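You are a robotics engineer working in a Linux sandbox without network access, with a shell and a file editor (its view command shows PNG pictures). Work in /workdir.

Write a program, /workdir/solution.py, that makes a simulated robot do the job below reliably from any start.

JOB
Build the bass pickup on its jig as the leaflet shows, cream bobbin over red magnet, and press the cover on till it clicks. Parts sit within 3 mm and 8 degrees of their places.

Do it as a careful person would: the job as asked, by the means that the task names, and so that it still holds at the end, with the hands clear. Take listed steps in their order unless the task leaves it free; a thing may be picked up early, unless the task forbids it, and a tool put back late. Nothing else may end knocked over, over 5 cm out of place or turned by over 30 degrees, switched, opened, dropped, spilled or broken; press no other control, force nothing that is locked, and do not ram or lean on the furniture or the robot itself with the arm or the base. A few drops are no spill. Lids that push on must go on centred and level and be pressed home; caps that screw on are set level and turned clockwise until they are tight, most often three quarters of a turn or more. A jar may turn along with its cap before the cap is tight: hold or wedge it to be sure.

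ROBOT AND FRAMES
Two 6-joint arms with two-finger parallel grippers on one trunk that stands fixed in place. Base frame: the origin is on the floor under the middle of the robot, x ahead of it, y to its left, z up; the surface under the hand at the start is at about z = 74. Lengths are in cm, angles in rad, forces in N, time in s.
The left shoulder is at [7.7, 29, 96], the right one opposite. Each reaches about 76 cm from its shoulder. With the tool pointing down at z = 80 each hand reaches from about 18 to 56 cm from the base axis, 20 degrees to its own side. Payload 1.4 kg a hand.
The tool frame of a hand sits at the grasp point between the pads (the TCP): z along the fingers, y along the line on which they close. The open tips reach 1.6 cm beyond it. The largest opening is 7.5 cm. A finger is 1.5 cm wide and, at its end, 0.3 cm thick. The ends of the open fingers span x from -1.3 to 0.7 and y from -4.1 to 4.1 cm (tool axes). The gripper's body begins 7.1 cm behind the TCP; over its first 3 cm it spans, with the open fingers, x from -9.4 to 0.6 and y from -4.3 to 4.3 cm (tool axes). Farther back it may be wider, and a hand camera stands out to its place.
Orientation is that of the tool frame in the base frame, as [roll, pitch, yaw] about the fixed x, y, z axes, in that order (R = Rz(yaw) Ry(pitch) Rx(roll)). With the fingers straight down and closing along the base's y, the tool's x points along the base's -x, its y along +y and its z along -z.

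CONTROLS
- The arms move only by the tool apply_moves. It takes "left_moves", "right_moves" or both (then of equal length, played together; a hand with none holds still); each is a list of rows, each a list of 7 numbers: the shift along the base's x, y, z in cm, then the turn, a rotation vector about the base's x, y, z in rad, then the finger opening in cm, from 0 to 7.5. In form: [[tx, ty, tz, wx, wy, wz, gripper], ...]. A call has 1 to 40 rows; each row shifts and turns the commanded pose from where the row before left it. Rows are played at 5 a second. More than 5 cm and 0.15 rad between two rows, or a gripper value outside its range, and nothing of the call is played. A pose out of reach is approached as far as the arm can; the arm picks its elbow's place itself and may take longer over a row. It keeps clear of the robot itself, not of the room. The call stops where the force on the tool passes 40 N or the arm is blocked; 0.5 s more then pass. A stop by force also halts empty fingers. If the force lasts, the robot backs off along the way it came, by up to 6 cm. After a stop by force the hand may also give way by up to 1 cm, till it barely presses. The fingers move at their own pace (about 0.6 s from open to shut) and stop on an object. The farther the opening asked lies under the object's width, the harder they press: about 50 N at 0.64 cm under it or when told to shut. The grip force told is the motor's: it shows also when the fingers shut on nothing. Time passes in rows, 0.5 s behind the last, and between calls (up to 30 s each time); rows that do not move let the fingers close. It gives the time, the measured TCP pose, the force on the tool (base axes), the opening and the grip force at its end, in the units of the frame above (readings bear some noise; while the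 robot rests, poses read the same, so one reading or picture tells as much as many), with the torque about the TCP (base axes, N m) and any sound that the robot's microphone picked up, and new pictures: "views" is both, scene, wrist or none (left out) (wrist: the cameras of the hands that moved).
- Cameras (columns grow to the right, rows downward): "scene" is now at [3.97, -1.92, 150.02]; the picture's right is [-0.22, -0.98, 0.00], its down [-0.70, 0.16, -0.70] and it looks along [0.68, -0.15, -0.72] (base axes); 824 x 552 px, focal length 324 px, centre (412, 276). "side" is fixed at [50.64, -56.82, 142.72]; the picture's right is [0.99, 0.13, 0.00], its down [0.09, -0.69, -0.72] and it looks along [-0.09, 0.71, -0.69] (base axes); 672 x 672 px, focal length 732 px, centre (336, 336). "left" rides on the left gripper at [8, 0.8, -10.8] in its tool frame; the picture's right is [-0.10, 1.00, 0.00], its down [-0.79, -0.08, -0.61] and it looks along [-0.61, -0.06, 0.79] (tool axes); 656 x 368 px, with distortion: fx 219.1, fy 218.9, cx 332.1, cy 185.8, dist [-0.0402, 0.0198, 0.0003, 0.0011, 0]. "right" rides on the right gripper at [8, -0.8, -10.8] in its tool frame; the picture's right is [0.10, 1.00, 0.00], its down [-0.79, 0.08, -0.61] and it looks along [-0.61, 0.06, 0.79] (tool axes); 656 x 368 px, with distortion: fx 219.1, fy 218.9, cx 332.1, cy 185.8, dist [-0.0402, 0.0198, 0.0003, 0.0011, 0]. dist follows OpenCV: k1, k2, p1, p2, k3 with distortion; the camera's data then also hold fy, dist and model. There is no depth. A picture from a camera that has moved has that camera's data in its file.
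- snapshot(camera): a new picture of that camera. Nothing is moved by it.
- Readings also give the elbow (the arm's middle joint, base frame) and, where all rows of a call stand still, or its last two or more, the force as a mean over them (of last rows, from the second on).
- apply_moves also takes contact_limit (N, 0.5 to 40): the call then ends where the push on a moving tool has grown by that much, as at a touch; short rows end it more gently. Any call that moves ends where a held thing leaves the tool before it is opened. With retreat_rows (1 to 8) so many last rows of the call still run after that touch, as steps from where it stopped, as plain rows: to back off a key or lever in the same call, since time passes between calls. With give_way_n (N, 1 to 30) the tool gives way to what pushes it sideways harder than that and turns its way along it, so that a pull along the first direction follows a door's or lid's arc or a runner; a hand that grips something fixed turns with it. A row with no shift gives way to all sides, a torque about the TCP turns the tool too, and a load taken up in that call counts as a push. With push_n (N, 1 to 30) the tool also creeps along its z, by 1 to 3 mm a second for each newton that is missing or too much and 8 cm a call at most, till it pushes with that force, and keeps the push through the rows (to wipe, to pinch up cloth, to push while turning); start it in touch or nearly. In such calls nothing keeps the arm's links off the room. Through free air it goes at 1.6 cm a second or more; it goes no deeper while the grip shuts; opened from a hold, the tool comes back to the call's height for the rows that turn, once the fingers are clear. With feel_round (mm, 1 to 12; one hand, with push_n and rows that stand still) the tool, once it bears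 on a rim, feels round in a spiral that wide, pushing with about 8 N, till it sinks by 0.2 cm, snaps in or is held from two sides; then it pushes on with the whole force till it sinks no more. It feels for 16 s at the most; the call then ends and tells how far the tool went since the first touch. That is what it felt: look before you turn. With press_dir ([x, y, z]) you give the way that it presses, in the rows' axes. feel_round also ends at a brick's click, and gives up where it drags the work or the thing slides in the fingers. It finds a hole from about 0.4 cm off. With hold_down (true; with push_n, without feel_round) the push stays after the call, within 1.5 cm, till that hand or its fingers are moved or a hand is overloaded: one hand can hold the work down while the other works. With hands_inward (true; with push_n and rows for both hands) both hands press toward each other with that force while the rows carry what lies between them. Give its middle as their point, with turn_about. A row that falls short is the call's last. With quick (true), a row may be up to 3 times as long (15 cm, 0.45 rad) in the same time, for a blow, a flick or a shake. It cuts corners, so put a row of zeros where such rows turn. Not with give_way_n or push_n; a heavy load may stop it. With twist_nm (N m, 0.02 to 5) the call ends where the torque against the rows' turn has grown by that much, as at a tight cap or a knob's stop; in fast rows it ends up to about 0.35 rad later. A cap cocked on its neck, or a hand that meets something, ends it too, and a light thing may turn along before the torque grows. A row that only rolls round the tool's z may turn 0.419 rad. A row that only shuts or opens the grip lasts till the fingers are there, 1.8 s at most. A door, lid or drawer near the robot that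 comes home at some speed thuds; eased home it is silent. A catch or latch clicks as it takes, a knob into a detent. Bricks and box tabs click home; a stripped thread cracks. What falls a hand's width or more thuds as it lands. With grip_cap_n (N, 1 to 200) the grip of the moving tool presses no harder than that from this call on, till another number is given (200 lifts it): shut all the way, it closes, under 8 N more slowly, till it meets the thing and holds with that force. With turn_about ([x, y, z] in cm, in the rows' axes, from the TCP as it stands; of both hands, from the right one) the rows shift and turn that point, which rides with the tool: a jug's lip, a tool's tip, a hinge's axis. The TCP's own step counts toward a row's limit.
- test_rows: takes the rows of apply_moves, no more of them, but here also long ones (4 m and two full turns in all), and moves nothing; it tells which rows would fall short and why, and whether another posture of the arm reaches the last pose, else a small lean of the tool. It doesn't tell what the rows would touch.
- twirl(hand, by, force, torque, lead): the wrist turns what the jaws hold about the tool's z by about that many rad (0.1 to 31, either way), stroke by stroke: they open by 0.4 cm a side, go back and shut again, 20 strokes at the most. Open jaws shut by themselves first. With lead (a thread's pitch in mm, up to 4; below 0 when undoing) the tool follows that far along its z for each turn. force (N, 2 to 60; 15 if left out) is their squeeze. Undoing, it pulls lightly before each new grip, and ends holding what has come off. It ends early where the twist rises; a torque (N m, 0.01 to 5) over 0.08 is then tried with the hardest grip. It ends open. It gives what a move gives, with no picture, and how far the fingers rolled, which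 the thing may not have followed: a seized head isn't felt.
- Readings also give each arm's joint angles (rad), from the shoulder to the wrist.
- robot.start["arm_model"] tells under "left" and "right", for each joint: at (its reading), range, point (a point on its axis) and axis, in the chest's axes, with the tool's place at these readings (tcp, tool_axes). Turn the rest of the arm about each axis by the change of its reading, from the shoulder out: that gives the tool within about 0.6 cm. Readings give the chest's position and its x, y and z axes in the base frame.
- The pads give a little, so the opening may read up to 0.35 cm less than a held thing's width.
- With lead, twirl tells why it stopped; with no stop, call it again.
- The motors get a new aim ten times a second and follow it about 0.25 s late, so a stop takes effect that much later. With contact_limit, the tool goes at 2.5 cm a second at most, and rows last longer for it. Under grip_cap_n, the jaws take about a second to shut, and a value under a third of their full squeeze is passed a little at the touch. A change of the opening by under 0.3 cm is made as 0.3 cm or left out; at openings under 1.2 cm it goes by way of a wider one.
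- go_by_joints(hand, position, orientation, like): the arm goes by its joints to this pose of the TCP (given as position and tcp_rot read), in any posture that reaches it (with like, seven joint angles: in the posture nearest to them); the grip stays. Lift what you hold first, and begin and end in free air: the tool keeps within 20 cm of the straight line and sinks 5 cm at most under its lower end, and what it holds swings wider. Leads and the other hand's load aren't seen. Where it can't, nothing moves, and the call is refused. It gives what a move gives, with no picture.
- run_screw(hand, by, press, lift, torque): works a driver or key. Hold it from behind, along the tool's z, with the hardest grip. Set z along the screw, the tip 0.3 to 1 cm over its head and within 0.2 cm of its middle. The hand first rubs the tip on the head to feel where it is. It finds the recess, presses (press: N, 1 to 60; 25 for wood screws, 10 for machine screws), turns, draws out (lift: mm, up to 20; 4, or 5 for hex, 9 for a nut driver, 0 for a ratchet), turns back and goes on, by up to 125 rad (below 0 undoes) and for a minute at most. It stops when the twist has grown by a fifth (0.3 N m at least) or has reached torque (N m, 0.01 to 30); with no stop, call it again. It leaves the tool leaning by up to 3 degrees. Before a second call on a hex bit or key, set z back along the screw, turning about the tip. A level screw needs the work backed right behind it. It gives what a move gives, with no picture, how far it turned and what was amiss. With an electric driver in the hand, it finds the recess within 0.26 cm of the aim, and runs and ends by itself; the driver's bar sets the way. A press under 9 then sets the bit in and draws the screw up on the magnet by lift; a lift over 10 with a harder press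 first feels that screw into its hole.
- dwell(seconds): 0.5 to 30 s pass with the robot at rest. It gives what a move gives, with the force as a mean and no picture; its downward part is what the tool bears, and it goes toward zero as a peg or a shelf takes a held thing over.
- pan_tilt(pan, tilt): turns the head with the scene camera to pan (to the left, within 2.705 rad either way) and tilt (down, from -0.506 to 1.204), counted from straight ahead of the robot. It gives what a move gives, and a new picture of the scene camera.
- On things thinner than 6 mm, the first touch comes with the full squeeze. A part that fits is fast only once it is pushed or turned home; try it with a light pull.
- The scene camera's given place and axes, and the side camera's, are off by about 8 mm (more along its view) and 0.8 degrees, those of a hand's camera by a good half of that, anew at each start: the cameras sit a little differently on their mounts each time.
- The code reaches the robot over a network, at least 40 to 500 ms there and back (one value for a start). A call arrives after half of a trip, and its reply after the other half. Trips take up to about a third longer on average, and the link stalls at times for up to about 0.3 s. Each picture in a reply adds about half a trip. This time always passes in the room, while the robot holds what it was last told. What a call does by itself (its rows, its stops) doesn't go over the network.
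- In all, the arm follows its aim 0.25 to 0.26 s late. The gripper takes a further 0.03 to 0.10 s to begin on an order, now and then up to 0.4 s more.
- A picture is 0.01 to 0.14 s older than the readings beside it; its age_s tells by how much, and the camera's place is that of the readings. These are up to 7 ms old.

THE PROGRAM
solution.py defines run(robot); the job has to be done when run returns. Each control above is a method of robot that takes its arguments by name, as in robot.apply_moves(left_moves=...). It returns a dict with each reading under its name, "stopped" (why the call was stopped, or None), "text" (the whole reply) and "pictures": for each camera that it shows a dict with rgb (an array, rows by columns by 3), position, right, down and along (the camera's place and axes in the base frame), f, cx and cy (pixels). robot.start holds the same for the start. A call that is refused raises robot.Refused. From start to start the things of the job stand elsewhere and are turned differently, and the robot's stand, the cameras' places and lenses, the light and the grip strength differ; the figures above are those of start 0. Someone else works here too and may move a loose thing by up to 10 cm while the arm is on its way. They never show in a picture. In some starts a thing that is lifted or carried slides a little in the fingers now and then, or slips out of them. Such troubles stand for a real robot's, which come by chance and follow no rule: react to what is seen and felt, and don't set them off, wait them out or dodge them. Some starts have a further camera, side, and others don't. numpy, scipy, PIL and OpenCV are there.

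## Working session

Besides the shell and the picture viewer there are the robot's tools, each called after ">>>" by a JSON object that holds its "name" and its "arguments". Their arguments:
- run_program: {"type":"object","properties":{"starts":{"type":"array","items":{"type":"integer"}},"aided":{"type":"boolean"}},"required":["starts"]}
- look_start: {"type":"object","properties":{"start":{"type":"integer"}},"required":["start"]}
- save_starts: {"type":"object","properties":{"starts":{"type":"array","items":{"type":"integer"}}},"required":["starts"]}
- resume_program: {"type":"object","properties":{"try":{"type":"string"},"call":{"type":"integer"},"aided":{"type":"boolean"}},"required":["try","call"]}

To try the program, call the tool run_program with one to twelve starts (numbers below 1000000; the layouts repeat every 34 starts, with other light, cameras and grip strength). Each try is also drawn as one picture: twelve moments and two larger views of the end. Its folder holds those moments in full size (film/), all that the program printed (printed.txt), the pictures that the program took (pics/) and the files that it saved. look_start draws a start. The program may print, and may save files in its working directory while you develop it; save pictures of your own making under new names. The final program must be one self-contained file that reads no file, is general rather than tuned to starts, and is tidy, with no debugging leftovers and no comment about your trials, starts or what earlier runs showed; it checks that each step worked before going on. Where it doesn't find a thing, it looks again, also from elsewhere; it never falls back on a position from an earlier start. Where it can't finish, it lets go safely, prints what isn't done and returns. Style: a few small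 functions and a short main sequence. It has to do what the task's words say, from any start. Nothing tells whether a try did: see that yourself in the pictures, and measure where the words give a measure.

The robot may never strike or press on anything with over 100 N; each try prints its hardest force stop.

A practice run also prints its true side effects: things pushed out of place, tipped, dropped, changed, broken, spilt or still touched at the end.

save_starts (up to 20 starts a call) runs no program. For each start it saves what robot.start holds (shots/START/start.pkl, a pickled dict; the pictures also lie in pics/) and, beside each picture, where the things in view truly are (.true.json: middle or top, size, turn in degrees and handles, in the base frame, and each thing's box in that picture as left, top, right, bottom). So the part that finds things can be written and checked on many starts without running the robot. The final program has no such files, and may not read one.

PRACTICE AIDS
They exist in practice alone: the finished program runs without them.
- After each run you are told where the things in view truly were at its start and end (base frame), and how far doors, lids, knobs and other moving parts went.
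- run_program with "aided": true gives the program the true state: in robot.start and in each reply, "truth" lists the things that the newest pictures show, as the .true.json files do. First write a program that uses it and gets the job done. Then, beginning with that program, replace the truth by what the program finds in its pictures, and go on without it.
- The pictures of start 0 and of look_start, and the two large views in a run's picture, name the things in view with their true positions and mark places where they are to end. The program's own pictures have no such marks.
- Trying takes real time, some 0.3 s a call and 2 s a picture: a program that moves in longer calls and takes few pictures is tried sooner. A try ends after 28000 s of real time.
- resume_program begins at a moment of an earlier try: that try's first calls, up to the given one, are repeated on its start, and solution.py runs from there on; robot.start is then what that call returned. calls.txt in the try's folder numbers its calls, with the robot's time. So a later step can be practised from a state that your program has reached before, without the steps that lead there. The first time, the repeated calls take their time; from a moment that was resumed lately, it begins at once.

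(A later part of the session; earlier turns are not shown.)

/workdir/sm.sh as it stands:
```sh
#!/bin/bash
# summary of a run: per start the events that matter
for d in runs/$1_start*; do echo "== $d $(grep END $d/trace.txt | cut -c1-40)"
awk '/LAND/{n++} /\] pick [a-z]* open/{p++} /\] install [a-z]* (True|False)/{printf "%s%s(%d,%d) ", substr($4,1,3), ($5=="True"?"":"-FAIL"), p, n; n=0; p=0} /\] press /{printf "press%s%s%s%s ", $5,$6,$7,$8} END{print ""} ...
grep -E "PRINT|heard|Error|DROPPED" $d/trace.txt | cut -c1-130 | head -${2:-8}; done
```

>>> {"name": "run_program", "arguments": {"starts": [96,101,102,103,104,105,106,107,108,109,110,111], "aided": true}}

```text
start 96: the program ran to its end; ended at 1120 s after 404 calls; force stops 0; side effects: none; picture: runs/033_start96/film.png
truly, at the start (base frame, cm): brass base plate middle [44.0, 14.2, 76.0], turned -90.0 degrees; red bar magnet middle [49.1, 13.9, 74.6], turned -87.0 degrees; cream bobbin middle [38.3, 1.6, 74.6], turned -102.0 degrees; blue bar magnet middle [56.1, 18.3, 74.6], turned -63.0 degrees; black bobbin middle [42.4, -10.0, 74.6], turned -96.0 degrees; pole piece middle [48.6, -14.1, 75.5], turned -90.0 degrees; pole piece middle [48.6, -17.9, 75.5], turned -90.0 degrees; pole piece middle [52.2, -14.1, 75.5], turned -90.0 degrees; pole piece middle [52.2, -17.9, 75.5], turned -90.0 degrees; pole piece middle [55.8, -14.1, 75.5], turned -90.0 degrees; pole piece middle [55.8, -17.9, 75.5], turned -90.0 degrees; pole piece middle [59.4, -14.1, 75.5], turned -90.0 degrees; pole piece middle [59.4, -17.9, 75.5], turned -90.0 degrees; bass pickup cover middle [62.0, 13.8, 75.0], turned -90.0 degrees; thumb nut middle [42.1, 27.9, 89.7], turned -90.0 degrees; flannel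 middle [35.5, -53.4, 76.0], its own corners [[31.9, -41.4, 74.2], [35.3, -52.5, 74.1], [46.6, -61.9, 75.8], [30.9, -51.9, 74.2]], 24% lying open
truly, at the end (base frame, cm): brass base plate middle [53.5, -1.0, 76.8], turned -90.0 degrees; red bar magnet middle [52.4, -1.0, 76.5], turned -90.0 degrees; cream bobbin middle [52.3, -1.0, 77.4], turned -90.0 degrees; blue bar magnet middle [54.6, -1.1, 76.5], turned -90.0 degrees; black bobbin middle [54.5, -1.0, 77.4], turned -90.0 degrees; pole piece middle [54.6, -0.1, 77.7], turned -90.0 degrees; pole piece middle [54.5, 1.9, 77.7], turned -90.0 degrees; pole piece middle [54.6, -4.0, 77.7], turned -90.0 degrees; pole piece middle [54.5, -2.0, 77.7], turned -90.0 degrees; pole piece middle [52.4, -0.1, 77.7], turned -89.0 degrees; pole piece middle [52.3, 1.9, 77.7], turned -90.0 degrees; pole piece middle [52.4, -4.0, 77.7], turned -90.0 degrees; pole piece middle [52.3, -2.0, 77.7], turned -91.0 degrees; bass pickup cover middle [53.5, -1.0, 77.3], turned -90.0 degrees; thumb nut middle [42.1, 27.9, 89.7], turned -90.0 degrees; valve cage middle [42.1, 38.0, 86.0], turned -90.0 degrees
truly, parts that move: amplifier tone knob turns from -135 (shut) to 135 (open) degrees: -135 at the start, -135 to -135 on the way, -135 at the end
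blue magnet: it is not in the hand; trying again
The pickup is built and its cover has clicked.

start 101: the program ran to its end; ended at 949 s after 381 calls; force stops 0; side effects: none; picture: runs/033_start101/film.png
truly, at the start (base frame, cm): brass base plate middle [44.0, 14.2, 76.0], turned -90.0 degrees; red bar magnet middle [50.8, 14.6, 75.2], turned -91.0 degrees; cream bobbin middle [43.5, 0.4, 74.6], turned -113.0 degrees; blue bar magnet middle [56.6, 17.9, 74.3], turned -85.0 degrees; black bobbin middle [40.8, -14.0, 74.6], turned -54.0 degrees; pole piece middle [48.6, -14.1, 75.5], turned -90.0 degrees; pole piece middle [48.6, -17.9, 75.5], turned -90.0 degrees; pole piece middle [52.2, -14.1, 75.5], turned -90.0 degrees; pole piece middle [52.2, -17.9, 75.5], turned -90.0 degrees; pole piece middle [55.8, -14.1, 75.5], turned -90.0 degrees; pole piece middle [55.8, -17.9, 75.5], turned -90.0 degrees; pole piece middle [59.4, -14.1, 75.5], turned -90.0 degrees; pole piece middle [59.4, -17.9, 75.5], turned -90.0 degrees; bass pickup cover middle [62.6, 9.0, 75.0], turned -89.0 degrees; thumb nut middle [42.1, 27.9, 89.7], turned -90.0 degrees; rectifier valve middle [42.1, 32.0, 82.6], turned -90.0 degrees
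truly, at the end (base frame, cm): brass base plate middle [53.5, -1.0, 76.8], turned -90.0 degrees; red bar magnet middle [52.4, -1.1, 76.5], turned 90.0 degrees; cream bobbin middle [52.4, -1.0, 77.4], turned -90.0 degrees; blue bar magnet middle [54.6, -1.1, 76.5], turned -90.0 degrees; pole piece middle [54.6, -0.1, 77.7], turned -89.0 degrees; pole piece middle [54.6, 1.9, 77.7], turned -87.0 degrees; pole piece middle [54.6, -4.0, 77.7], turned -90.0 degrees; pole piece middle [54.6, -2.0, 77.7], turned -88.0 degrees; pole piece middle [52.4, -0.1, 77.7], turned -91.0 degrees; pole piece middle [52.4, 1.9, 77.7], turned -90.0 degrees; pole piece middle [52.4, -4.0, 77.7], turned -90.0 degrees; pole piece middle [52.4, -2.0, 77.7], turned -91.0 degrees; bass pickup cover middle [53.5, -1.0, 77.3], turned -90.0 degrees; thumb nut middle [42.1, 27.9, 89.7], turned -90.0 degrees; valve cage middle [42.1, 38.0, 86.0], turned -90.0 degrees; thumb nut middle [42.1, 48.1, 89.7], turned -90.0 degrees
truly, parts that move: amplifier tone knob turns from -135 (shut) to 135 (open) degrees: -135 at the start, -135 to -135 on the way, -135 at the end
The pickup is built and its cover has clicked.

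start 102: the program ran to its end; ended at 1107 s after 428 calls; force stops 0; side effects: none; picture: runs/033_start102/film.png
truly, at the start (base frame, cm): brass base plate middle [44.0, 14.2, 76.0], turned -90.0 degrees; red bar magnet middle [49.1, 15.8, 74.3], turned -86.0 degrees; cream bobbin middle [41.9, 0.9, 74.6], turned -107.0 degrees; blue bar magnet middle [56.3, 18.0, 74.5], turned -84.0 degrees; black bobbin middle [39.3, -10.3, 74.6], turned -103.0 degrees; pole piece middle [48.6, -14.1, 75.5], turned -90.0 degrees; pole piece middle [48.6, -17.9, 75.5], turned -90.0 degrees; pole piece middle [52.2, -14.1, 75.5], turned -90.0 degrees; pole piece middle [52.2, -17.9, 75.5], turned -90.0 degrees; pole piece middle [55.8, -14.1, 75.5], turned -90.0 degrees; pole piece middle [55.8, -17.9, 75.5], turned -90.0 degrees; pole piece middle [59.4, -14.1, 75.5], turned -90.0 degrees; pole piece middle [59.4, -17.9, 75.5], turned -90.0 degrees; bass pickup cover middle [63.1, 11.3, 75.0], turned -88.0 degrees; thumb nut middle [42.1, 27.9, 89.7], turned -90.0 degrees; rectifier valve middle [42.1, 32.0, 82.6], turned -90.0 degrees
truly, at the end (base frame, cm): brass base plate middle [53.5, -1.0, 76.8], turned -90.0 degrees; red bar magnet middle [52.4, -0.9, 76.5], turned 90.0 degrees; cream bobbin middle [52.4, -1.0, 77.4], turned -90.0 degrees; blue bar magnet middle [54.6, -1.2, 76.5], turned -90.0 degrees; black bobbin middle [54.6, -1.0, 77.4], turned -90.0 degrees; pole piece middle [54.6, -0.1, 77.7], turned -91.0 degrees; pole piece middle [54.6, 1.9, 77.7], turned -91.0 degrees; pole piece middle [54.6, -4.0, 77.7], turned -90.0 degrees; pole piece middle [54.6, -2.0, 77.7], turned -90.0 degrees; pole piece middle [52.4, -0.1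, 77.7], turned -91.0 degrees; pole piece middle [52.4, 1.9, 77.7], turned -91.0 degrees; pole piece middle [52.4, -4.0, 77.7], turned -91.0 degrees; pole piece middle [52.4, -2.0, 77.7], turned -90.0 degrees; bass pickup cover middle [53.5, -1.0, 77.3], turned -90.0 degrees; thumb nut middle [42.1, 27.9, 89.7], turned -90.0 degrees; valve cage middle [42.1, 38.0, 86.0], turned -90.0 degrees
truly, parts that move: amplifier tone knob turns from -135 (shut) to 135 (open) degrees: -135 at the start, -135 to -135 on the way, -135 at the end
The pickup is built and its cover has clicked.

start 103: the program ran to its end; ended at 1072 s after 401 calls; force stops 0; side effects: none; picture: runs/033_start103/film.png
truly, at the start (base frame, cm): brass base plate middle [44.0, 14.2, 76.0], turned -90.0 degrees; red bar magnet middle [48.9, 18.0, 74.3], turned -83.0 degrees; cream bobbin middle [40.3, -1.1, 74.6], turned -67.0 degrees; blue bar magnet middle [55.0, 13.8, 75.2], turned -92.0 degrees; black bobbin middle [34.2, -2.1, 74.6], turned -94.0 degrees; pole piece middle [48.6, -14.1, 75.5], turned -90.0 degrees; pole piece middle [48.6, -17.9, 75.5], turned -90.0 degrees; pole piece middle [52.2, -14.1, 75.5], turned -90.0 degrees; pole piece middle [52.2, -17.9, 75.5], turned -90.0 degrees; pole piece middle [55.8, -14.1, 75.5], turned -90.0 degrees; pole piece middle [55.8, -17.9, 75.5], turned -90.0 degrees; pole piece middle [59.4, -14.1, 75.5], turned -90.0 degrees; pole piece middle [59.4, -17.9, 75.5], turned -90.0 degrees; bass pickup cover middle [60.4, 12.7, 75.0], turned -88.0 degrees; thumb nut middle [42.1, 27.9, 89.7], turned -90.0 degrees; rectifier valve middle [42.1, 32.0, 82.6], turned -90.0 degrees
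truly, at the end (base frame, cm): brass base plate middle [53.5, -1.0, 76.8], turned -90.0 degrees; red bar magnet middle [52.3, -0.9, 76.5], turned -90.0 degrees; cream bobbin middle [52.4, -1.0, 77.4], turned -90.0 degrees; blue bar magnet middle [54.6, -0.9, 76.5], turned -90.0 degrees; black bobbin middle [54.5, -1.0, 77.4], turned -90.0 degrees; pole piece middle [54.5, 0.0, 77.7], turned -90.0 degrees; pole piece middle [54.5, 1.9, 77.7], turned -90.0 degrees; pole piece middle [54.5, -3.9, 77.7], turned -92.0 degrees; pole piece middle [54.5, -2.0, 77.7], turned -92.0 degrees; pole piece middle [52.4, 0.0, 77.7], turned -91.0 degrees; pole piece middle [52.4, 1.9, 77.7], turned -91.0 degrees; pole piece middle [52.4, -3.9, 77.7], turned -91.0 degrees; pole piece middle [52.4, -2.0, 77.7], turned -91.0 degrees; bass pickup cover middle [53.5, -1.0, 77.3], turned -90.0 degrees; thumb nut middle [42.1, 27.9, 89.7], turned -90.0 degrees; valve cage middle [42.1, 38.0, 86.0], turned -90.0 degrees
truly, parts that move: amplifier tone knob turns from -135 (shut) to 135 (open) degrees: -135 at the start, -135 to -135 on the way, -135 at the end
The pickup is built and its cover has clicked.

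start 104: the program ran to its end; ended at 943 s after 391 calls; force stops 0; side effects: none; picture: runs/033_start104/film.png
truly, at the start (base frame, cm): brass base plate middle [44.0, 14.2, 76.0], turned -90.0 degrees; red bar magnet middle [49.2, 16.3, 74.3], turned -95.0 degrees; cream bobbin middle [38.5, -0.5, 74.6], turned -112.0 degrees; blue bar magnet middle [55.3, 13.8, 75.2], turned -92.0 degrees; black bobbin middle [44.7, -8.0, 74.6], turned -81.0 degrees; pole piece middle [48.6, -14.1, 75.5], turned -90.0 degrees; pole piece middle [48.6, -17.9, 75.5], turned -90.0 degrees; pole piece middle [52.2, -14.1, 75.5], turned -90.0 degrees; pole piece middle [52.2, -17.9, 75.5], turned -90.0 degrees; pole piece middle [55.8, -14.1, 75.5], turned -90.0 degrees; pole piece middle [55.8, -17.9, 75.5], turned -90.0 degrees; pole piece middle [59.4, -14.1, 75.5], turned -90.0 degrees; pole piece middle [59.4, -17.9, 75.5], turned -90.0 degrees; bass pickup cover middle [60.7, 15.8, 75.0], turned -97.0 degrees; thumb nut middle [42.1, 48.1, 89.7], turned -90.0 degrees; valve cage middle [42.1, 38.0, 86.0], turned -90.0 degrees
truly, at the end (base frame, cm): brass base plate middle [53.5, -1.0, 76.8], turned -90.0 degrees; red bar magnet middle [52.4, -1.2, 76.5], turned 91.0 degrees; cream bobbin middle [52.3, -1.0, 77.4], turned -90.0 degrees; blue bar magnet middle [54.6, -1.0, 76.5], turned -90.0 degrees; black bobbin middle [54.5, -1.0, 77.4], turned -90.0 degrees; pole piece middle [54.6, -0.1, 77.7], turned -91.0 degrees; pole piece middle [54.6, 1.9, 77.7], turned -90.0 degrees; pole piece middle [54.6, -4.0, 77.7], turned -91.0 degrees; pole piece middle [54.6, -2.0, 77.7], turned -90.0 degrees; pole piece middle [52.4, -0.1, 77.7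], turned -90.0 degrees; pole piece middle [52.4, 1.9, 77.7], turned -92.0 degrees; pole piece middle [52.4, -4.0, 77.7], turned -90.0 degrees; pole piece middle [52.4, -2.0, 77.7], turned -91.0 degrees; bass pickup cover middle [53.5, -1.0, 77.3], turned -90.0 degrees; thumb nut middle [42.1, 27.9, 89.7], turned -90.0 degrees; valve cage middle [42.1, 38.0, 86.0], turned -90.0 degrees
truly, parts that move: amplifier tone knob turns from -135 (shut) to 135 (open) degrees: -135 at the start, -135 to -135 on the way, -135 at the end
The pickup is built and its cover has clicked.

start 105: the program ran to its end; ended at 1156 s after 408 calls; force stops 0; side effects: none; picture: runs/033_start105/film.png
truly, at the start (base frame, cm): brass base plate middle [44.0, 14.2, 76.0], turned -90.0 degrees; red bar magnet middle [50.4, 14.6, 75.2], turned -86.0 degrees; cream bobbin middle [41.0, 0.3, 74.6], turned -102.0 degrees; blue bar magnet middle [56.4, 13.8, 74.6], turned -90.0 degrees; black bobbin middle [38.6, -11.0, 74.6], turned -70.0 degrees; pole piece middle [48.6, -14.1, 75.5], turned -90.0 degrees; pole piece middle [48.6, -17.9, 75.5], turned -90.0 degrees; pole piece middle [52.2, -14.1, 75.5], turned -90.0 degrees; pole piece middle [52.2, -17.9, 75.5], turned -90.0 degrees; pole piece middle [55.8, -14.1, 75.5], turned -81.0 degrees; pole piece middle [55.8, -17.9, 75.5], turned -90.0 degrees; pole piece middle [59.4, -14.1, 75.5], turned -90.0 degrees; pole piece middle [59.4, -17.9, 75.5], turned -90.0 degrees; bass pickup cover middle [61.6, 15.2, 75.0], turned -83.0 degrees; thumb nut middle [42.1, 27.9, 89.7], turned -90.0 degrees; flannel middle [35.5, -53.4, 76.0], its own corners [[31.9, -41.4, 74.2], [35.3, -52.5, 74.1], [46.6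, -61.9, 75.8], [30.9, -51.9, 74.2]], 24% lying open
truly, at the end (base frame, cm): brass base plate middle [53.5, -1.0, 76.8], turned -90.0 degrees; red bar magnet middle [52.4, -1.0, 76.5], turned -90.0 degrees; cream bobbin middle [52.3, -1.0, 77.4], turned -90.0 degrees; blue bar magnet middle [54.6, -1.0, 76.5], turned -90.0 degrees; black bobbin middle [54.5, -1.0, 77.4], turned -90.0 degrees; pole piece middle [54.5, 0.0, 77.7], turned -90.0 degrees; pole piece middle [54.5, 1.9, 77.7], turned -90.0 degrees; pole piece middle [54.5, -3.9, 77.7], turned -91.0 degrees; pole piece middle [54.5, -2.0, 77.7], turned -90.0 degrees; pole piece middle [52.4, 0.0, 77.7], turned -81.0 degrees; pole piece middle [52.4, 1.9, 77.7], turned -92.0 degrees; pole piece middle [52.3, -3.9, 77.7], turned -91.0 degrees; pole piece middle [52.4, -2.0, 77.7], turned -91.0 degrees; bass pickup cover middle [53.5, -1.0, 77.3], turned -90.0 degrees; thumb nut middle [42.1, 27.9, 89.7], turned -90.0 degrees; valve cage middle [42.1, 38.0, 86.0], turned -90.0 degrees
truly, parts that move: amplifier tone knob turns from -135 (shut) to 135 (open) degrees: -135 at the start, -135 to -135 on the way, -135 at the end
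The pickup is built and its cover has clicked.

start 106: the program ran to its end; ended at 1140 s after 458 calls; force stops 0; side effects: none; picture: runs/033_start106/film.png
truly, at the start (base frame, cm): brass base plate middle [44.0, 14.2, 76.0], turned -90.0 degrees; red bar magnet middle [49.5, 14.2, 74.3], turned -89.0 degrees; cream bobbin middle [42.9, -0.8, 74.6], turned -109.0 degrees; blue bar magnet middle [57.3, 14.1, 74.3], turned -89.0 degrees; black bobbin middle [40.7, -15.3, 74.6], turned -54.0 degrees; pole piece middle [48.6, -14.1, 75.5], turned -90.0 degrees; pole piece middle [48.6, -17.9, 75.5], turned -90.0 degrees; pole piece middle [52.2, -14.1, 75.5], turned -90.0 degrees; pole piece middle [52.2, -17.9, 75.5], turned -90.0 degrees; pole piece middle [55.8, -14.1, 75.5], turned -90.0 degrees; pole piece middle [55.8, -17.9, 75.5], turned -90.0 degrees; pole piece middle [59.4, -14.1, 75.5], turned -90.0 degrees; pole piece middle [59.4, -17.9, 75.5], turned -90.0 degrees; bass pickup cover middle [64.5, 11.4, 75.0], turned -104.0 degrees; thumb nut middle [42.1, 27.9, 89.7], turned -90.0 degrees; flannel middle [35.5, -53.4, 76.0], its own corners [[32.0, -41.4, 74.2], [35.3, -52.5, 74.1], [46.6, -61.9, 75.8], [30.9, -51.8, 74.2]], 24% lying open
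truly, at the end (base frame, cm): brass base plate middle [53.5, -1.0, 76.8], turned -90.0 degrees; red bar magnet middle [52.4, -1.0, 76.5], turned 90.0 degrees; cream bobbin middle [52.4, -1.0, 77.4], turned -90.0 degrees; blue bar magnet middle [54.6, -0.9, 76.5], turned -90.0 degrees; black bobbin middle [54.6, -1.0, 77.4], turned -90.0 degrees; pole piece middle [54.6, 0.0, 77.7], turned -92.0 degrees; pole piece middle [54.6, 1.9, 77.7], turned 12.0 degrees; pole piece middle [54.6, -3.9, 77.7], turned -91.0 degrees; pole piece middle [54.6, -2.0, 77.7], turned -90.0 degrees; pole piece middle [52.4, 0.0, 77.7], turned -94.0 degrees; pole piece middle [52.4, 1.9, 77.7], turned -90.0 degrees; pole piece middle [52.3, -3.9, 77.7], turned -90.0 degrees; pole piece middle [52.4, -2.0, 77.7], turned -90.0 degrees; bass pickup cover middle [53.5, -1.0, 77.3], turned -90.0 degrees; thumb nut middle [42.1, 27.9, 89.7], turned -90.0 degrees; valve cage middle [42.1, 38.0, 86.0], turned -90.0 degrees
truly, parts that move: amplifier tone knob turns from -135 (shut) to 135 (open) degrees: -135 at the start, -135 to -135 on the way, -135 at the end
pole: stopped in row 5 (right hand): the held thing left the tool; the commanded pose is now the measured one; trying again
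The pickup is built and its cover has clicked.

start 107: the program ran to its end; ended at 1179 s after 430 calls; force stops 0; side effects: none; picture: runs/033_start107/film.png
truly, at the start (base frame, cm): brass base plate middle [44.0, 14.2, 76.0], turned -90.0 degrees; red bar magnet middle [50.9, 14.2, 75.2], turned -90.0 degrees; cream bobbin middle [41.0, 0.1, 74.6], turned -99.0 degrees; blue bar magnet middle [55.3, 14.4, 75.2], turned -88.0 degrees; black bobbin middle [40.8, -10.3, 74.6], turned -88.0 degrees; pole piece middle [48.6, -14.1, 75.5], turned -90.0 degrees; pole piece middle [48.6, -17.9, 75.5], turned -90.0 degrees; pole piece middle [52.2, -14.1, 75.5], turned -90.0 degrees; pole piece middle [52.2, -17.9, 75.5], turned -90.0 degrees; pole piece middle [55.8, -14.1, 75.5], turned -90.0 degrees; pole piece middle [55.8, -17.9, 75.5], turned -96.0 degrees; pole piece middle [59.4, -14.1, 75.5], turned -90.0 degrees; pole piece middle [59.4, -17.9, 75.5], turned -90.0 degrees; bass pickup cover middle [61.9, 7.3, 75.0], turned -74.0 degrees; thumb nut middle [42.1, 27.9, 89.7], turned -90.0 degrees; rectifier valve middle [42.1, 32.0, 82.6], turned -90.0 degrees
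truly, at the end (base frame, cm): brass base plate middle [53.5, -1.0, 76.8], turned -90.0 degrees; red bar magnet middle [52.4, -1.0, 76.5], turned 90.0 degrees; cream bobbin middle [52.3, -1.0, 77.4], turned -90.0 degrees; blue bar magnet middle [54.6, -1.0, 76.5], turned -90.0 degrees; black bobbin middle [54.5, -1.0, 77.4], turned -90.0 degrees; pole piece middle [54.5, -0.1, 77.7], turned -90.0 degrees; pole piece middle [54.5, 1.9, 77.7], turned -90.0 degrees; pole piece middle [54.5, -4.0, 77.7], turned -92.0 degrees; pole piece middle [54.5, -2.0, 77.7], turned -91.0 degrees; pole piece middle [52.3, -0.1, 77.7], turned -91.0 degrees; pole piece middle [52.3, 1.9, 77.7], turned -100.0 degrees; pole piece middle [52.3, -4.0, 77.7], turned -90.0 degrees; pole piece middle [52.3, -2.0, 77.7], turned -90.0 degrees; bass pickup cover middle [53.5, -1.0, 77.3], turned -90.0 degrees; thumb nut middle [42.1, 27.9, 89.7], turned -90.0 degrees; valve cage middle [42.1, 38.0, 86.0], turned -90.0 degrees
truly, parts that move: amplifier tone knob turns from -135 (shut) to 135 (open) degrees: -135 at the start, -135 to -135 on the way, -135 at the end
pole: stopped in row 5 (right hand): the held thing left the tool; the commanded pose is now the measured one; trying again
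cover: it is not where it was seen; trying again
The pickup is built and its cover has clicked.

start 108: the program ran to its end; ended at 990 s after 406 calls; force stops 0; side effects: none; picture: runs/033_start108/film.png
truly, at the start (base frame, cm): brass base plate middle [44.0, 14.2, 76.0], turned -90.0 degrees; red bar magnet middle [48.3, 13.1, 74.3], turned -86.0 degrees; cream bobbin middle [41.0, 2.4, 74.6], turned -78.0 degrees; blue bar magnet middle [57.2, 12.4, 74.3], turned -92.0 degrees; black bobbin middle [37.2, -9.6, 74.6], turned -76.0 degrees; pole piece middle [48.6, -14.1, 75.5], turned -90.0 degrees; pole piece middle [48.6, -17.9, 75.5], turned -90.0 degrees; pole piece middle [52.2, -14.1, 75.5], turned -90.0 degrees; pole piece middle [52.2, -17.9, 75.5], turned -90.0 degrees; pole piece middle [55.8, -14.1, 75.5], turned -90.0 degrees; pole piece middle [55.8, -17.9, 75.5], turned -90.0 degrees; pole piece middle [59.4, -14.1, 75.5], turned -90.0 degrees; pole piece middle [59.4, -17.9, 75.5], turned -90.0 degrees; bass pickup cover middle [62.3, 15.9, 75.0], turned -88.0 degrees; thumb nut middle [42.1, 48.1, 89.7], turned -90.0 degrees; valve cage middle [42.1, 38.0, 86.0], turned -90.0 degrees
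truly, at the end (base frame, cm): brass base plate middle [53.5, -1.0, 76.8], turned -90.0 degrees; red bar magnet middle [52.4, -1.1, 76.5], turned 90.0 degrees; cream bobbin middle [52.4, -1.0, 77.4], turned -90.0 degrees; blue bar magnet middle [54.6, -1.0, 76.5], turned -90.0 degrees; black bobbin middle [54.5, -1.0, 77.4], turned -90.0 degrees; pole piece middle [54.6, 0.0, 77.7], turned -90.0 degrees; pole piece middle [54.6, 1.9, 77.7], turned -88.0 degrees; pole piece middle [54.6, -3.9, 77.7], turned -89.0 degrees; pole piece middle [54.6, -2.0, 77.7], turned -91.0 degrees; pole piece middle [52.4, -0.1, 77.7], turned -90.0 degrees; pole piece middle [52.4, 1.9, 77.7], turned -90.0 degrees; pole piece middle [52.3, -4.0, 77.7], turned -90.0 degrees; pole piece middle [52.4, -2.0, 77.7], turned -90.0 degrees; bass pickup cover middle [53.5, -1.0, 77.3], turned -90.0 degrees; thumb nut middle [42.1, 27.9, 89.7], turned -90.0 degrees; valve cage middle [42.1, 38.0, 86.0], turned -90.0 degrees
truly, parts that move: amplifier tone knob turns from -135 (shut) to 135 (open) degrees: -135 at the start, -135 to -135 on the way, -135 at the end
cover: it is not where it was seen; trying again
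The pickup is built and its cover has clicked.

start 109: the program ran to its end; ended at 1040 s after 426 calls; force stops 0; side effects: none; picture: runs/033_start109/film.png
truly, at the start (base frame, cm): brass base plate middle [44.0, 14.2, 76.0], turned -90.0 degrees; red bar magnet middle [51.4, 14.3, 75.2], turned -87.0 degrees; cream bobbin middle [38.0, -3.4, 74.6], turned -103.0 degrees; blue bar magnet middle [54.9, 14.3, 75.2], turned -85.0 degrees; black bobbin middle [43.5, -5.9, 74.6], turned -78.0 degrees; pole piece middle [48.6, -14.1, 75.5], turned -90.0 degrees; pole piece middle [48.6, -17.9, 75.5], turned -90.0 degrees; pole piece middle [52.2, -14.1, 75.5], turned -90.0 degrees; pole piece middle [52.2, -17.9, 75.5], turned -90.0 degrees; pole piece middle [55.8, -14.1, 75.5], turned -90.0 degrees; pole piece middle [55.8, -17.9, 75.5], turned -90.0 degrees; pole piece middle [59.4, -14.1, 75.5], turned -90.0 degrees; pole piece middle [59.4, -17.9, 75.5], turned -90.0 degrees; bass pickup cover middle [62.2, 15.0, 75.0], turned -97.0 degrees; thumb nut middle [42.1, 27.9, 89.7], turned -90.0 degrees; rectifier valve middle [42.1, 32.0, 82.6], turned -90.0 degrees
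truly, at the end (base frame, cm): brass base plate middle [53.5, -1.0, 76.8], turned -90.0 degrees; red bar magnet middle [52.5, -1.1, 76.5], turned 90.0 degrees; cream bobbin middle [52.4, -1.0, 77.4], turned -90.0 degrees; blue bar magnet middle [54.6, -1.0, 76.5], turned 91.0 degrees; black bobbin middle [54.6, -1.0, 77.4], turned -90.0 degrees; pole piece middle [54.6, -0.1, 77.7], turned -79.0 degrees; pole piece middle [54.6, 1.9, 77.7], turned -78.0 degrees; pole piece middle [54.6, -3.9, 77.7], turned -92.0 degrees; pole piece middle [54.6, -2.0, 77.7], turned -101.0 degrees; pole piece middle [52.5, 0.0, 77.7], turned -90.0 degrees; pole piece middle [52.5, 1.9, 77.7], turned -89.0 degrees; pole piece middle [52.4, -3.9, 77.7], turned -91.0 degrees; pole piece middle [52.4, -2.0, 77.7], turned -90.0 degrees; bass pickup cover middle [53.5, -1.0, 77.3], turned -90.0 degrees; thumb nut middle [42.1, 27.9, 89.7], turned -90.0 degrees; valve cage middle [42.1, 38.0, 86.0], turned -90.0 degrees
truly, parts that move: amplifier tone knob turns from -135 (shut) to 135 (open) degrees: -135 at the start, -135 to -135 on the way, -135 at the end
pressing the cover: stopped in row 2 (left hand): the arm was blocked (hand on something outside); the commanded pose is now the measured one
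The pickup is built and its cover has clicked.

start 110: the program ran to its end; ended at 993 s after 401 calls; force stops 0; side effects: none; picture: runs/033_start110/film.png
truly, at the start (base frame, cm): brass base plate middle [44.0, 14.2, 76.0], turned -90.0 degrees; red bar magnet middle [50.9, 14.2, 75.2], turned -90.0 degrees; cream bobbin middle [39.4, 1.7, 74.6], turned -83.0 degrees; blue bar magnet middle [55.1, 14.2, 75.2], turned -90.0 degrees; black bobbin middle [44.2, -8.2, 74.6], turned -96.0 degrees; pole piece middle [48.6, -14.1, 75.5], turned -90.0 degrees; pole piece middle [48.6, -17.9, 75.5], turned -90.0 degrees; pole piece middle [52.2, -14.1, 75.5], turned -90.0 degrees; pole piece middle [52.2, -17.9, 75.5], turned -90.0 degrees; pole piece middle [55.8, -14.1, 75.5], turned -90.0 degrees; pole piece middle [55.8, -17.9, 75.5], turned -90.0 degrees; pole piece middle [59.4, -14.1, 75.5], turned -90.0 degrees; pole piece middle [59.4, -17.9, 75.5], turned -90.0 degrees; bass pickup cover middle [61.1, 15.2, 75.0], turned -69.0 degrees; thumb nut middle [42.1, 27.9, 89.7], turned -90.0 degrees; rectifier valve middle [42.1, 32.0, 82.6], turned -90.0 degrees
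truly, at the end (base frame, cm): brass base plate middle [53.5, -1.0, 76.8], turned -90.0 degrees; red bar magnet middle [52.4, -1.1, 76.5], turned 90.0 degrees; cream bobbin middle [52.4, -1.0, 77.4], turned -90.0 degrees; blue bar magnet middle [54.6, -1.1, 76.5], turned -90.0 degrees; black bobbin middle [54.6, -1.0, 77.4], turned -90.0 degrees; pole piece middle [54.6, -0.1, 77.7], turned -90.0 degrees; pole piece middle [54.6, 1.9, 77.7], turned -90.0 degrees; pole piece middle [54.6, -4.0, 77.7], turned -91.0 degrees; pole piece middle [54.6, -2.0, 77.7], turned -90.0 degrees; pole piece middle [52.4, -0.1, 77.7], turned -90.0 degrees; pole piece middle [52.4, 1.9, 77.7], turned -90.0 degrees; pole piece middle [52.4, -4.0, 77.7], turned -90.0 degrees; pole piece middle [52.4, -2.0, 77.7], turned -90.0 degrees; bass pickup cover middle [53.5, -1.0, 77.3], turned -90.0 degrees; thumb nut middle [42.1, 27.9, 89.7], turned -90.0 degrees; valve cage middle [42.1, 38.0, 86.0], turned -90.0 degrees
truly, parts that move: amplifier tone knob turns from -135 (shut) to 135 (open) degrees: -135 at the start, -135 to -135 on the way, -135 at the end
The pickup is built and its cover has clicked.

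start 111: the program ran to its end; ended at 1017 s after 404 calls; force stops 0; side effects: none; picture: runs/033_start111/film.png
truly, at the start (base frame, cm): brass base plate middle [44.0, 14.2, 76.0], turned -90.0 degrees; red bar magnet middle [49.2, 13.7, 74.3], turned -94.0 degrees; cream bobbin middle [38.7, 1.6, 74.6], turned -96.0 degrees; blue bar magnet middle [57.1, 11.9, 74.3], turned -91.0 degrees; black bobbin middle [45.5, -8.8, 74.6], turned -90.0 degrees; pole piece middle [48.6, -14.1, 75.5], turned -90.0 degrees; pole piece middle [48.6, -17.9, 75.5], turned -90.0 degrees; pole piece middle [52.2, -14.1, 75.5], turned -90.0 degrees; pole piece middle [52.2, -17.9, 75.5], turned -90.0 degrees; pole piece middle [55.8, -14.1, 75.5], turned -92.0 degrees; pole piece middle [55.8, -17.9, 75.5], turned -90.0 degrees; pole piece middle [59.4, -14.1, 75.5], turned -90.0 degrees; pole piece middle [59.4, -17.9, 75.5], turned -90.0 degrees; bass pickup cover middle [62.8, 14.0, 75.0], turned -85.0 degrees; thumb nut middle [42.1, 27.9, 89.7], turned -90.0 degrees; rectifier valve middle [42.1, 32.0, 82.6], turned -90.0 degrees
truly, at the end (base frame, cm): brass base plate middle [53.5, -1.0, 76.8], turned -90.0 degrees; red bar magnet middle [52.4, -1.2, 76.5], turned 90.0 degrees; cream bobbin middle [52.4, -1.0, 77.4], turned -90.0 degrees; blue bar magnet middle [54.6, -1.2, 76.5], turned -90.0 degrees; black bobbin middle [54.6, -1.0, 77.4], turned -90.0 degrees; pole piece middle [54.6, -0.1, 77.7], turned -90.0 degrees; pole piece middle [54.6, 1.9, 77.7], turned -95.0 degrees; pole piece middle [54.6, -4.0, 77.7], turned -92.0 degrees; pole piece middle [54.6, -2.0, 77.7], turned -90.0 degrees; pole piece middle [52.4, -0.1,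 77.7], turned -97.0 degrees; pole piece middle [52.4, 1.9, 77.7], turned -89.0 degrees; pole piece middle [52.4, -4.0, 77.7], turned -90.0 degrees; pole piece middle [52.4, -2.0, 77.7], turned -89.0 degrees; bass pickup cover middle [53.5, -1.0, 77.3], turned -90.0 degrees; thumb nut middle [42.1, 27.9, 89.7], turned -90.0 degrees; valve cage middle [42.1, 38.0, 86.0], turned -90.0 degrees
truly, parts that move: amplifier tone knob turns from -135 (shut) to 135 (open) degrees: -135 at the start, -135 to -135 on the way, -135 at the end
The pickup is built and its cover has clicked.
```

```bash
cd /workdir; cp -r src /tmp/src_033; ./sm.sh 033 0 | grep -v "^==" | cut -c1-200; grep -B5 -A8 "blocked" runs/033_start109/trace.txt | cut -c1-170 | awk '!s[$0]++'; grep -A14 "install red True" runs/033_start96/trace.txt | cut -c1-170; sed -n 388,412p runs/033_start109/calls.txt | tr '\n' ';'
```

```text
pla(1,1) red(2,1) blu(2,1) cre(1,1) bla(1,1) pol(1,1) pol(1,1) pol(1,1) pol(1,1) pol(1,1) pol(1,1) pol(1,2) pol(1,1) cov(1,1) press(True,('l',21.1,10.3)) 
pla(1,2) red(2,2) blu(2,1) cre(1,1) bla(1,1) pol(1,1) pol(1,1) pol(1,1) pol(1,1) pol(1,3) pol(1,1) pol(1,1) pol(1,1) cov(1,2) press(True,('l',21.5,10.3)) 
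pla(1,1) red(2,1) blu(2,2) cre(1,1) bla(1,1) pol(1,1) pol(1,1) pol(1,2) pol(1,1) pol(1,1) pol(1,2) pol(1,1) pol(1,1) cov(1,1) press(True,('l',19.7,10.6)) 
pla(1,1) red(2,2) blu(2,1) cre(1,1) bla(1,1) pol(1,1) pol(1,1) pol(1,1) pol(1,1) pol(1,1) pol(1,1) pol(1,2) pol(1,1) cov(1,1) press(True,('l',22.5,10.5)) 
pla(1,1) red(2,1) blu(2,1) cre(1,1) bla(1,1) pol(1,2) pol(1,1) pol(1,1) pol(1,1) pol(1,1) pol(1,1) pol(1,2) pol(1,2) cov(1,1) press(True,('l',23.3,11.2)) 
pla(1,1) red(2,1) blu(2,1) cre(1,1) bla(1,1) pol(4,1) pol(1,4) pol(1,1) pol(1,1) pol(1,2) pol(1,2) pol(1,1) pol(1,1) cov(1,1) press(True,('l',21.4,10.4)) 
pla(1,1) red(2,1) blu(2,1) cre(1,1) bla(1,2) pol(1,1) pol(1,1) pol(1,2) pol(1,1) pol(2,1) pol(1,1) pol(1,1) pol(1,1) cov(1,1) press(True,('l',20.5,11.2)) 
pla(1,1) red(2,1) blu(2,1) cre(1,1) bla(1,1) pol(1,1) pol(1,1) pol(1,2) pol(1,1) pol(1,1) pol(1,1) pol(1,1) pol(1,1) cov(1,1) press(True,('l',18.9,9.9)) 
pla(1,1) red(2,1) blu(2,1) cre(1,2) bla(1,1) pol(1,1) pol(1,1) pol(1,1) pol(1,1) pol(1,1) pol(1,2) pol(1,1) pol(1,1) cov(1,1) pressstoppedinrow2 cov(0,0) press(True,('l',22.3,9.1)) 
pla(1,1) red(3,1) blu(2,1) cre(1,1) bla(1,1) pol(1,1) pol(1,1) pol(1,1) pol(1,1) pol(1,1) pol(1,2) pol(1,2) pol(1,1) cov(1,1) press(True,('l',21.0,9.8)) 
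pla(1,1) red(2,1) blu(2,1) cre(1,4) bla(1,2) pol(1,1) pol(1,1) pol(1,1) pol(1,1) pol(1,1) pol(1,1) pol(1,1) pol(1,1) cov(1,1) press(True,('l',18.9,9.8)) 
pla(1,1) red(2,1) blu(2,1) cre(1,1) bla(1,1) pol(1,1) pol(1,1) pol(1,1) pol(1,1) pol(1,1) pol(1,1) pol(1,2) pol(1,1) cov(1,1) press(True,('l',22.7,10.8)) 
[383 966s]   LAND [0.72/222 dh 0.08] 0.09/-0.04 0.14/-0.13 0.12/0.07 0.05/-0.03 from [-0.11  0.1   2.58] to [-0.12  0.11  0.6  -0.1   0.48 -0.11] F1.2
[386 971s]   release [0.03 0.21 0.14] [0.17 0.13 3.01] sag [ -2.  -1. -19.  13.  -1.  -0.]
[388 976s]   l cover 0.50#1(0.49) [0.73/277 dh 0.10] d 0.75/5.7 OFF[ 0.11 -0.02  0.17 -3.34 -1.57 -1.64]
[388 976s]   l cover 0.47#0  d 0.35/4.2 OFF[-0.1   0.05  0.44 -0.11 -0.09  0.57]
[388 976s] install cover True
[404 999s]   ! apply_moves stopped in row 2 (left hand): the arm was blocked (hand on something outside); the commanded pose is now the measured one stopped in row 2 (lef
[404 999s] press MISHAP stopped in row 2 (left hand): the arm was blocked (hand on something outside); the commanded pose is now the measured one
[404 999s] PRINT pressing the cover: stopped in row 2 (left hand): the arm was blocked (hand on something outside); the commanded pose is now the measured one
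[407 1005s]   l cover 0.50#2(0.52) [0.68/454 dh 0.29] d 0.91/0.1 OFF[ 0.11 -0.09  0.04 -0.01  0.01 -0.44]
[407 1005s] install cover True
[422 1031s]   ! apply_moves None heard: snap
[424 1034s] press cover (True, ('l', 22.3, 9.1))
[424 1034s] PRINT The pickup is built and its cover has clicked.
[426 1040s] END cpu 46 pics {'left': 32, 'right': 160, 'scene': 1}
[76 223s] install red True
[82 240s]   l blue 0.68#1(0.58) [0.65/227 dh 0.14] d 0.23/91.1 at[56.41 17.07 74.39] 117 91
[82 240s]   l blue 0.67#0  d 0.05/1.4 at[56.38 17.06 74.43] 117 90
[82 240s] plan blue left False tilt 18 yaw -42 at [-1.8   0.18 -0.  ] q [ 20.  60.  63.  38.  96. -26.]
[83 255s]   l blue 0.78#0 [0.68/366 dh 0.41] d 0.11/0.1 at[56.29 17.04 74.48] 117 90
[86 263s]   l blue 0.71#0 [0.63/271 dh 0.07] d 0.01/0.0 at[56.28 17.05 74.48] 117 90
[90 274s] pick MISHAP it is not in the hand
[90 274s] PRINT blue magnet: it is not in the hand; trying again
[95 285s]   l blue 0.74#8(0.75) [0.63/386 dh 0.17] d 0.05/0.1 at[56.22 17.11 74.27] -48 0
[95 285s] plan blue left False tilt 16 yaw -48 at [ 2.6   0.   -0.12] q [ 20.  66.  52.  46.  98. -31.]
[96 295s]   l blue 0.80#0 [0.64/332 dh 0.26] d 0.02/0.2 at[56.23 17.09 74.28] -48 0
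[98 300s]   l blue 0.73#0 [0.65/211 dh 0.03] d 0.03/0.1 at[56.22 17.1  74.24] -48 0
[106 323s]   l blue* 0.62#0 [0.65/215 dh 0.12] d 0.20/1.0 
[106 323s] pick blue open 1.08 corner [ 2.69 -0.13 -0.32]
[113 343s]   release [ 0.01  0.06 -0.11] [ 0.13 -0.17  2.59] sag [-0. -1. -9.  6.  2. -4.]
388 976.1 s apply_moves;389 979.7 s apply_moves;390 982.9 s apply_moves;391 985.3 s apply_moves;392 986.3 s apply_moves;393 987.3 s apply_moves;394 988.3 s apply_moves;395 989.3 s apply_moves;396 990.3 s apply_moves;397 991.3 s apply_moves;398 992.3 s apply_moves;399 993.3 s apply_moves;400 994.3 s apply_moves;401 995.5 s apply_moves;402 996.5 s apply_moves;403 997.5 s apply_moves;404 998.9 s apply_moves;405 1000.9 s apply_moves;406 1004.4 s apply_moves;407 1005.2 s apply_moves;408 1008.6 s apply_moves;409 1011.7 s apply_moves;410 1015.0 s apply_moves;411 1018.2 s apply_moves;412 1020.6 s apply_moves;
```

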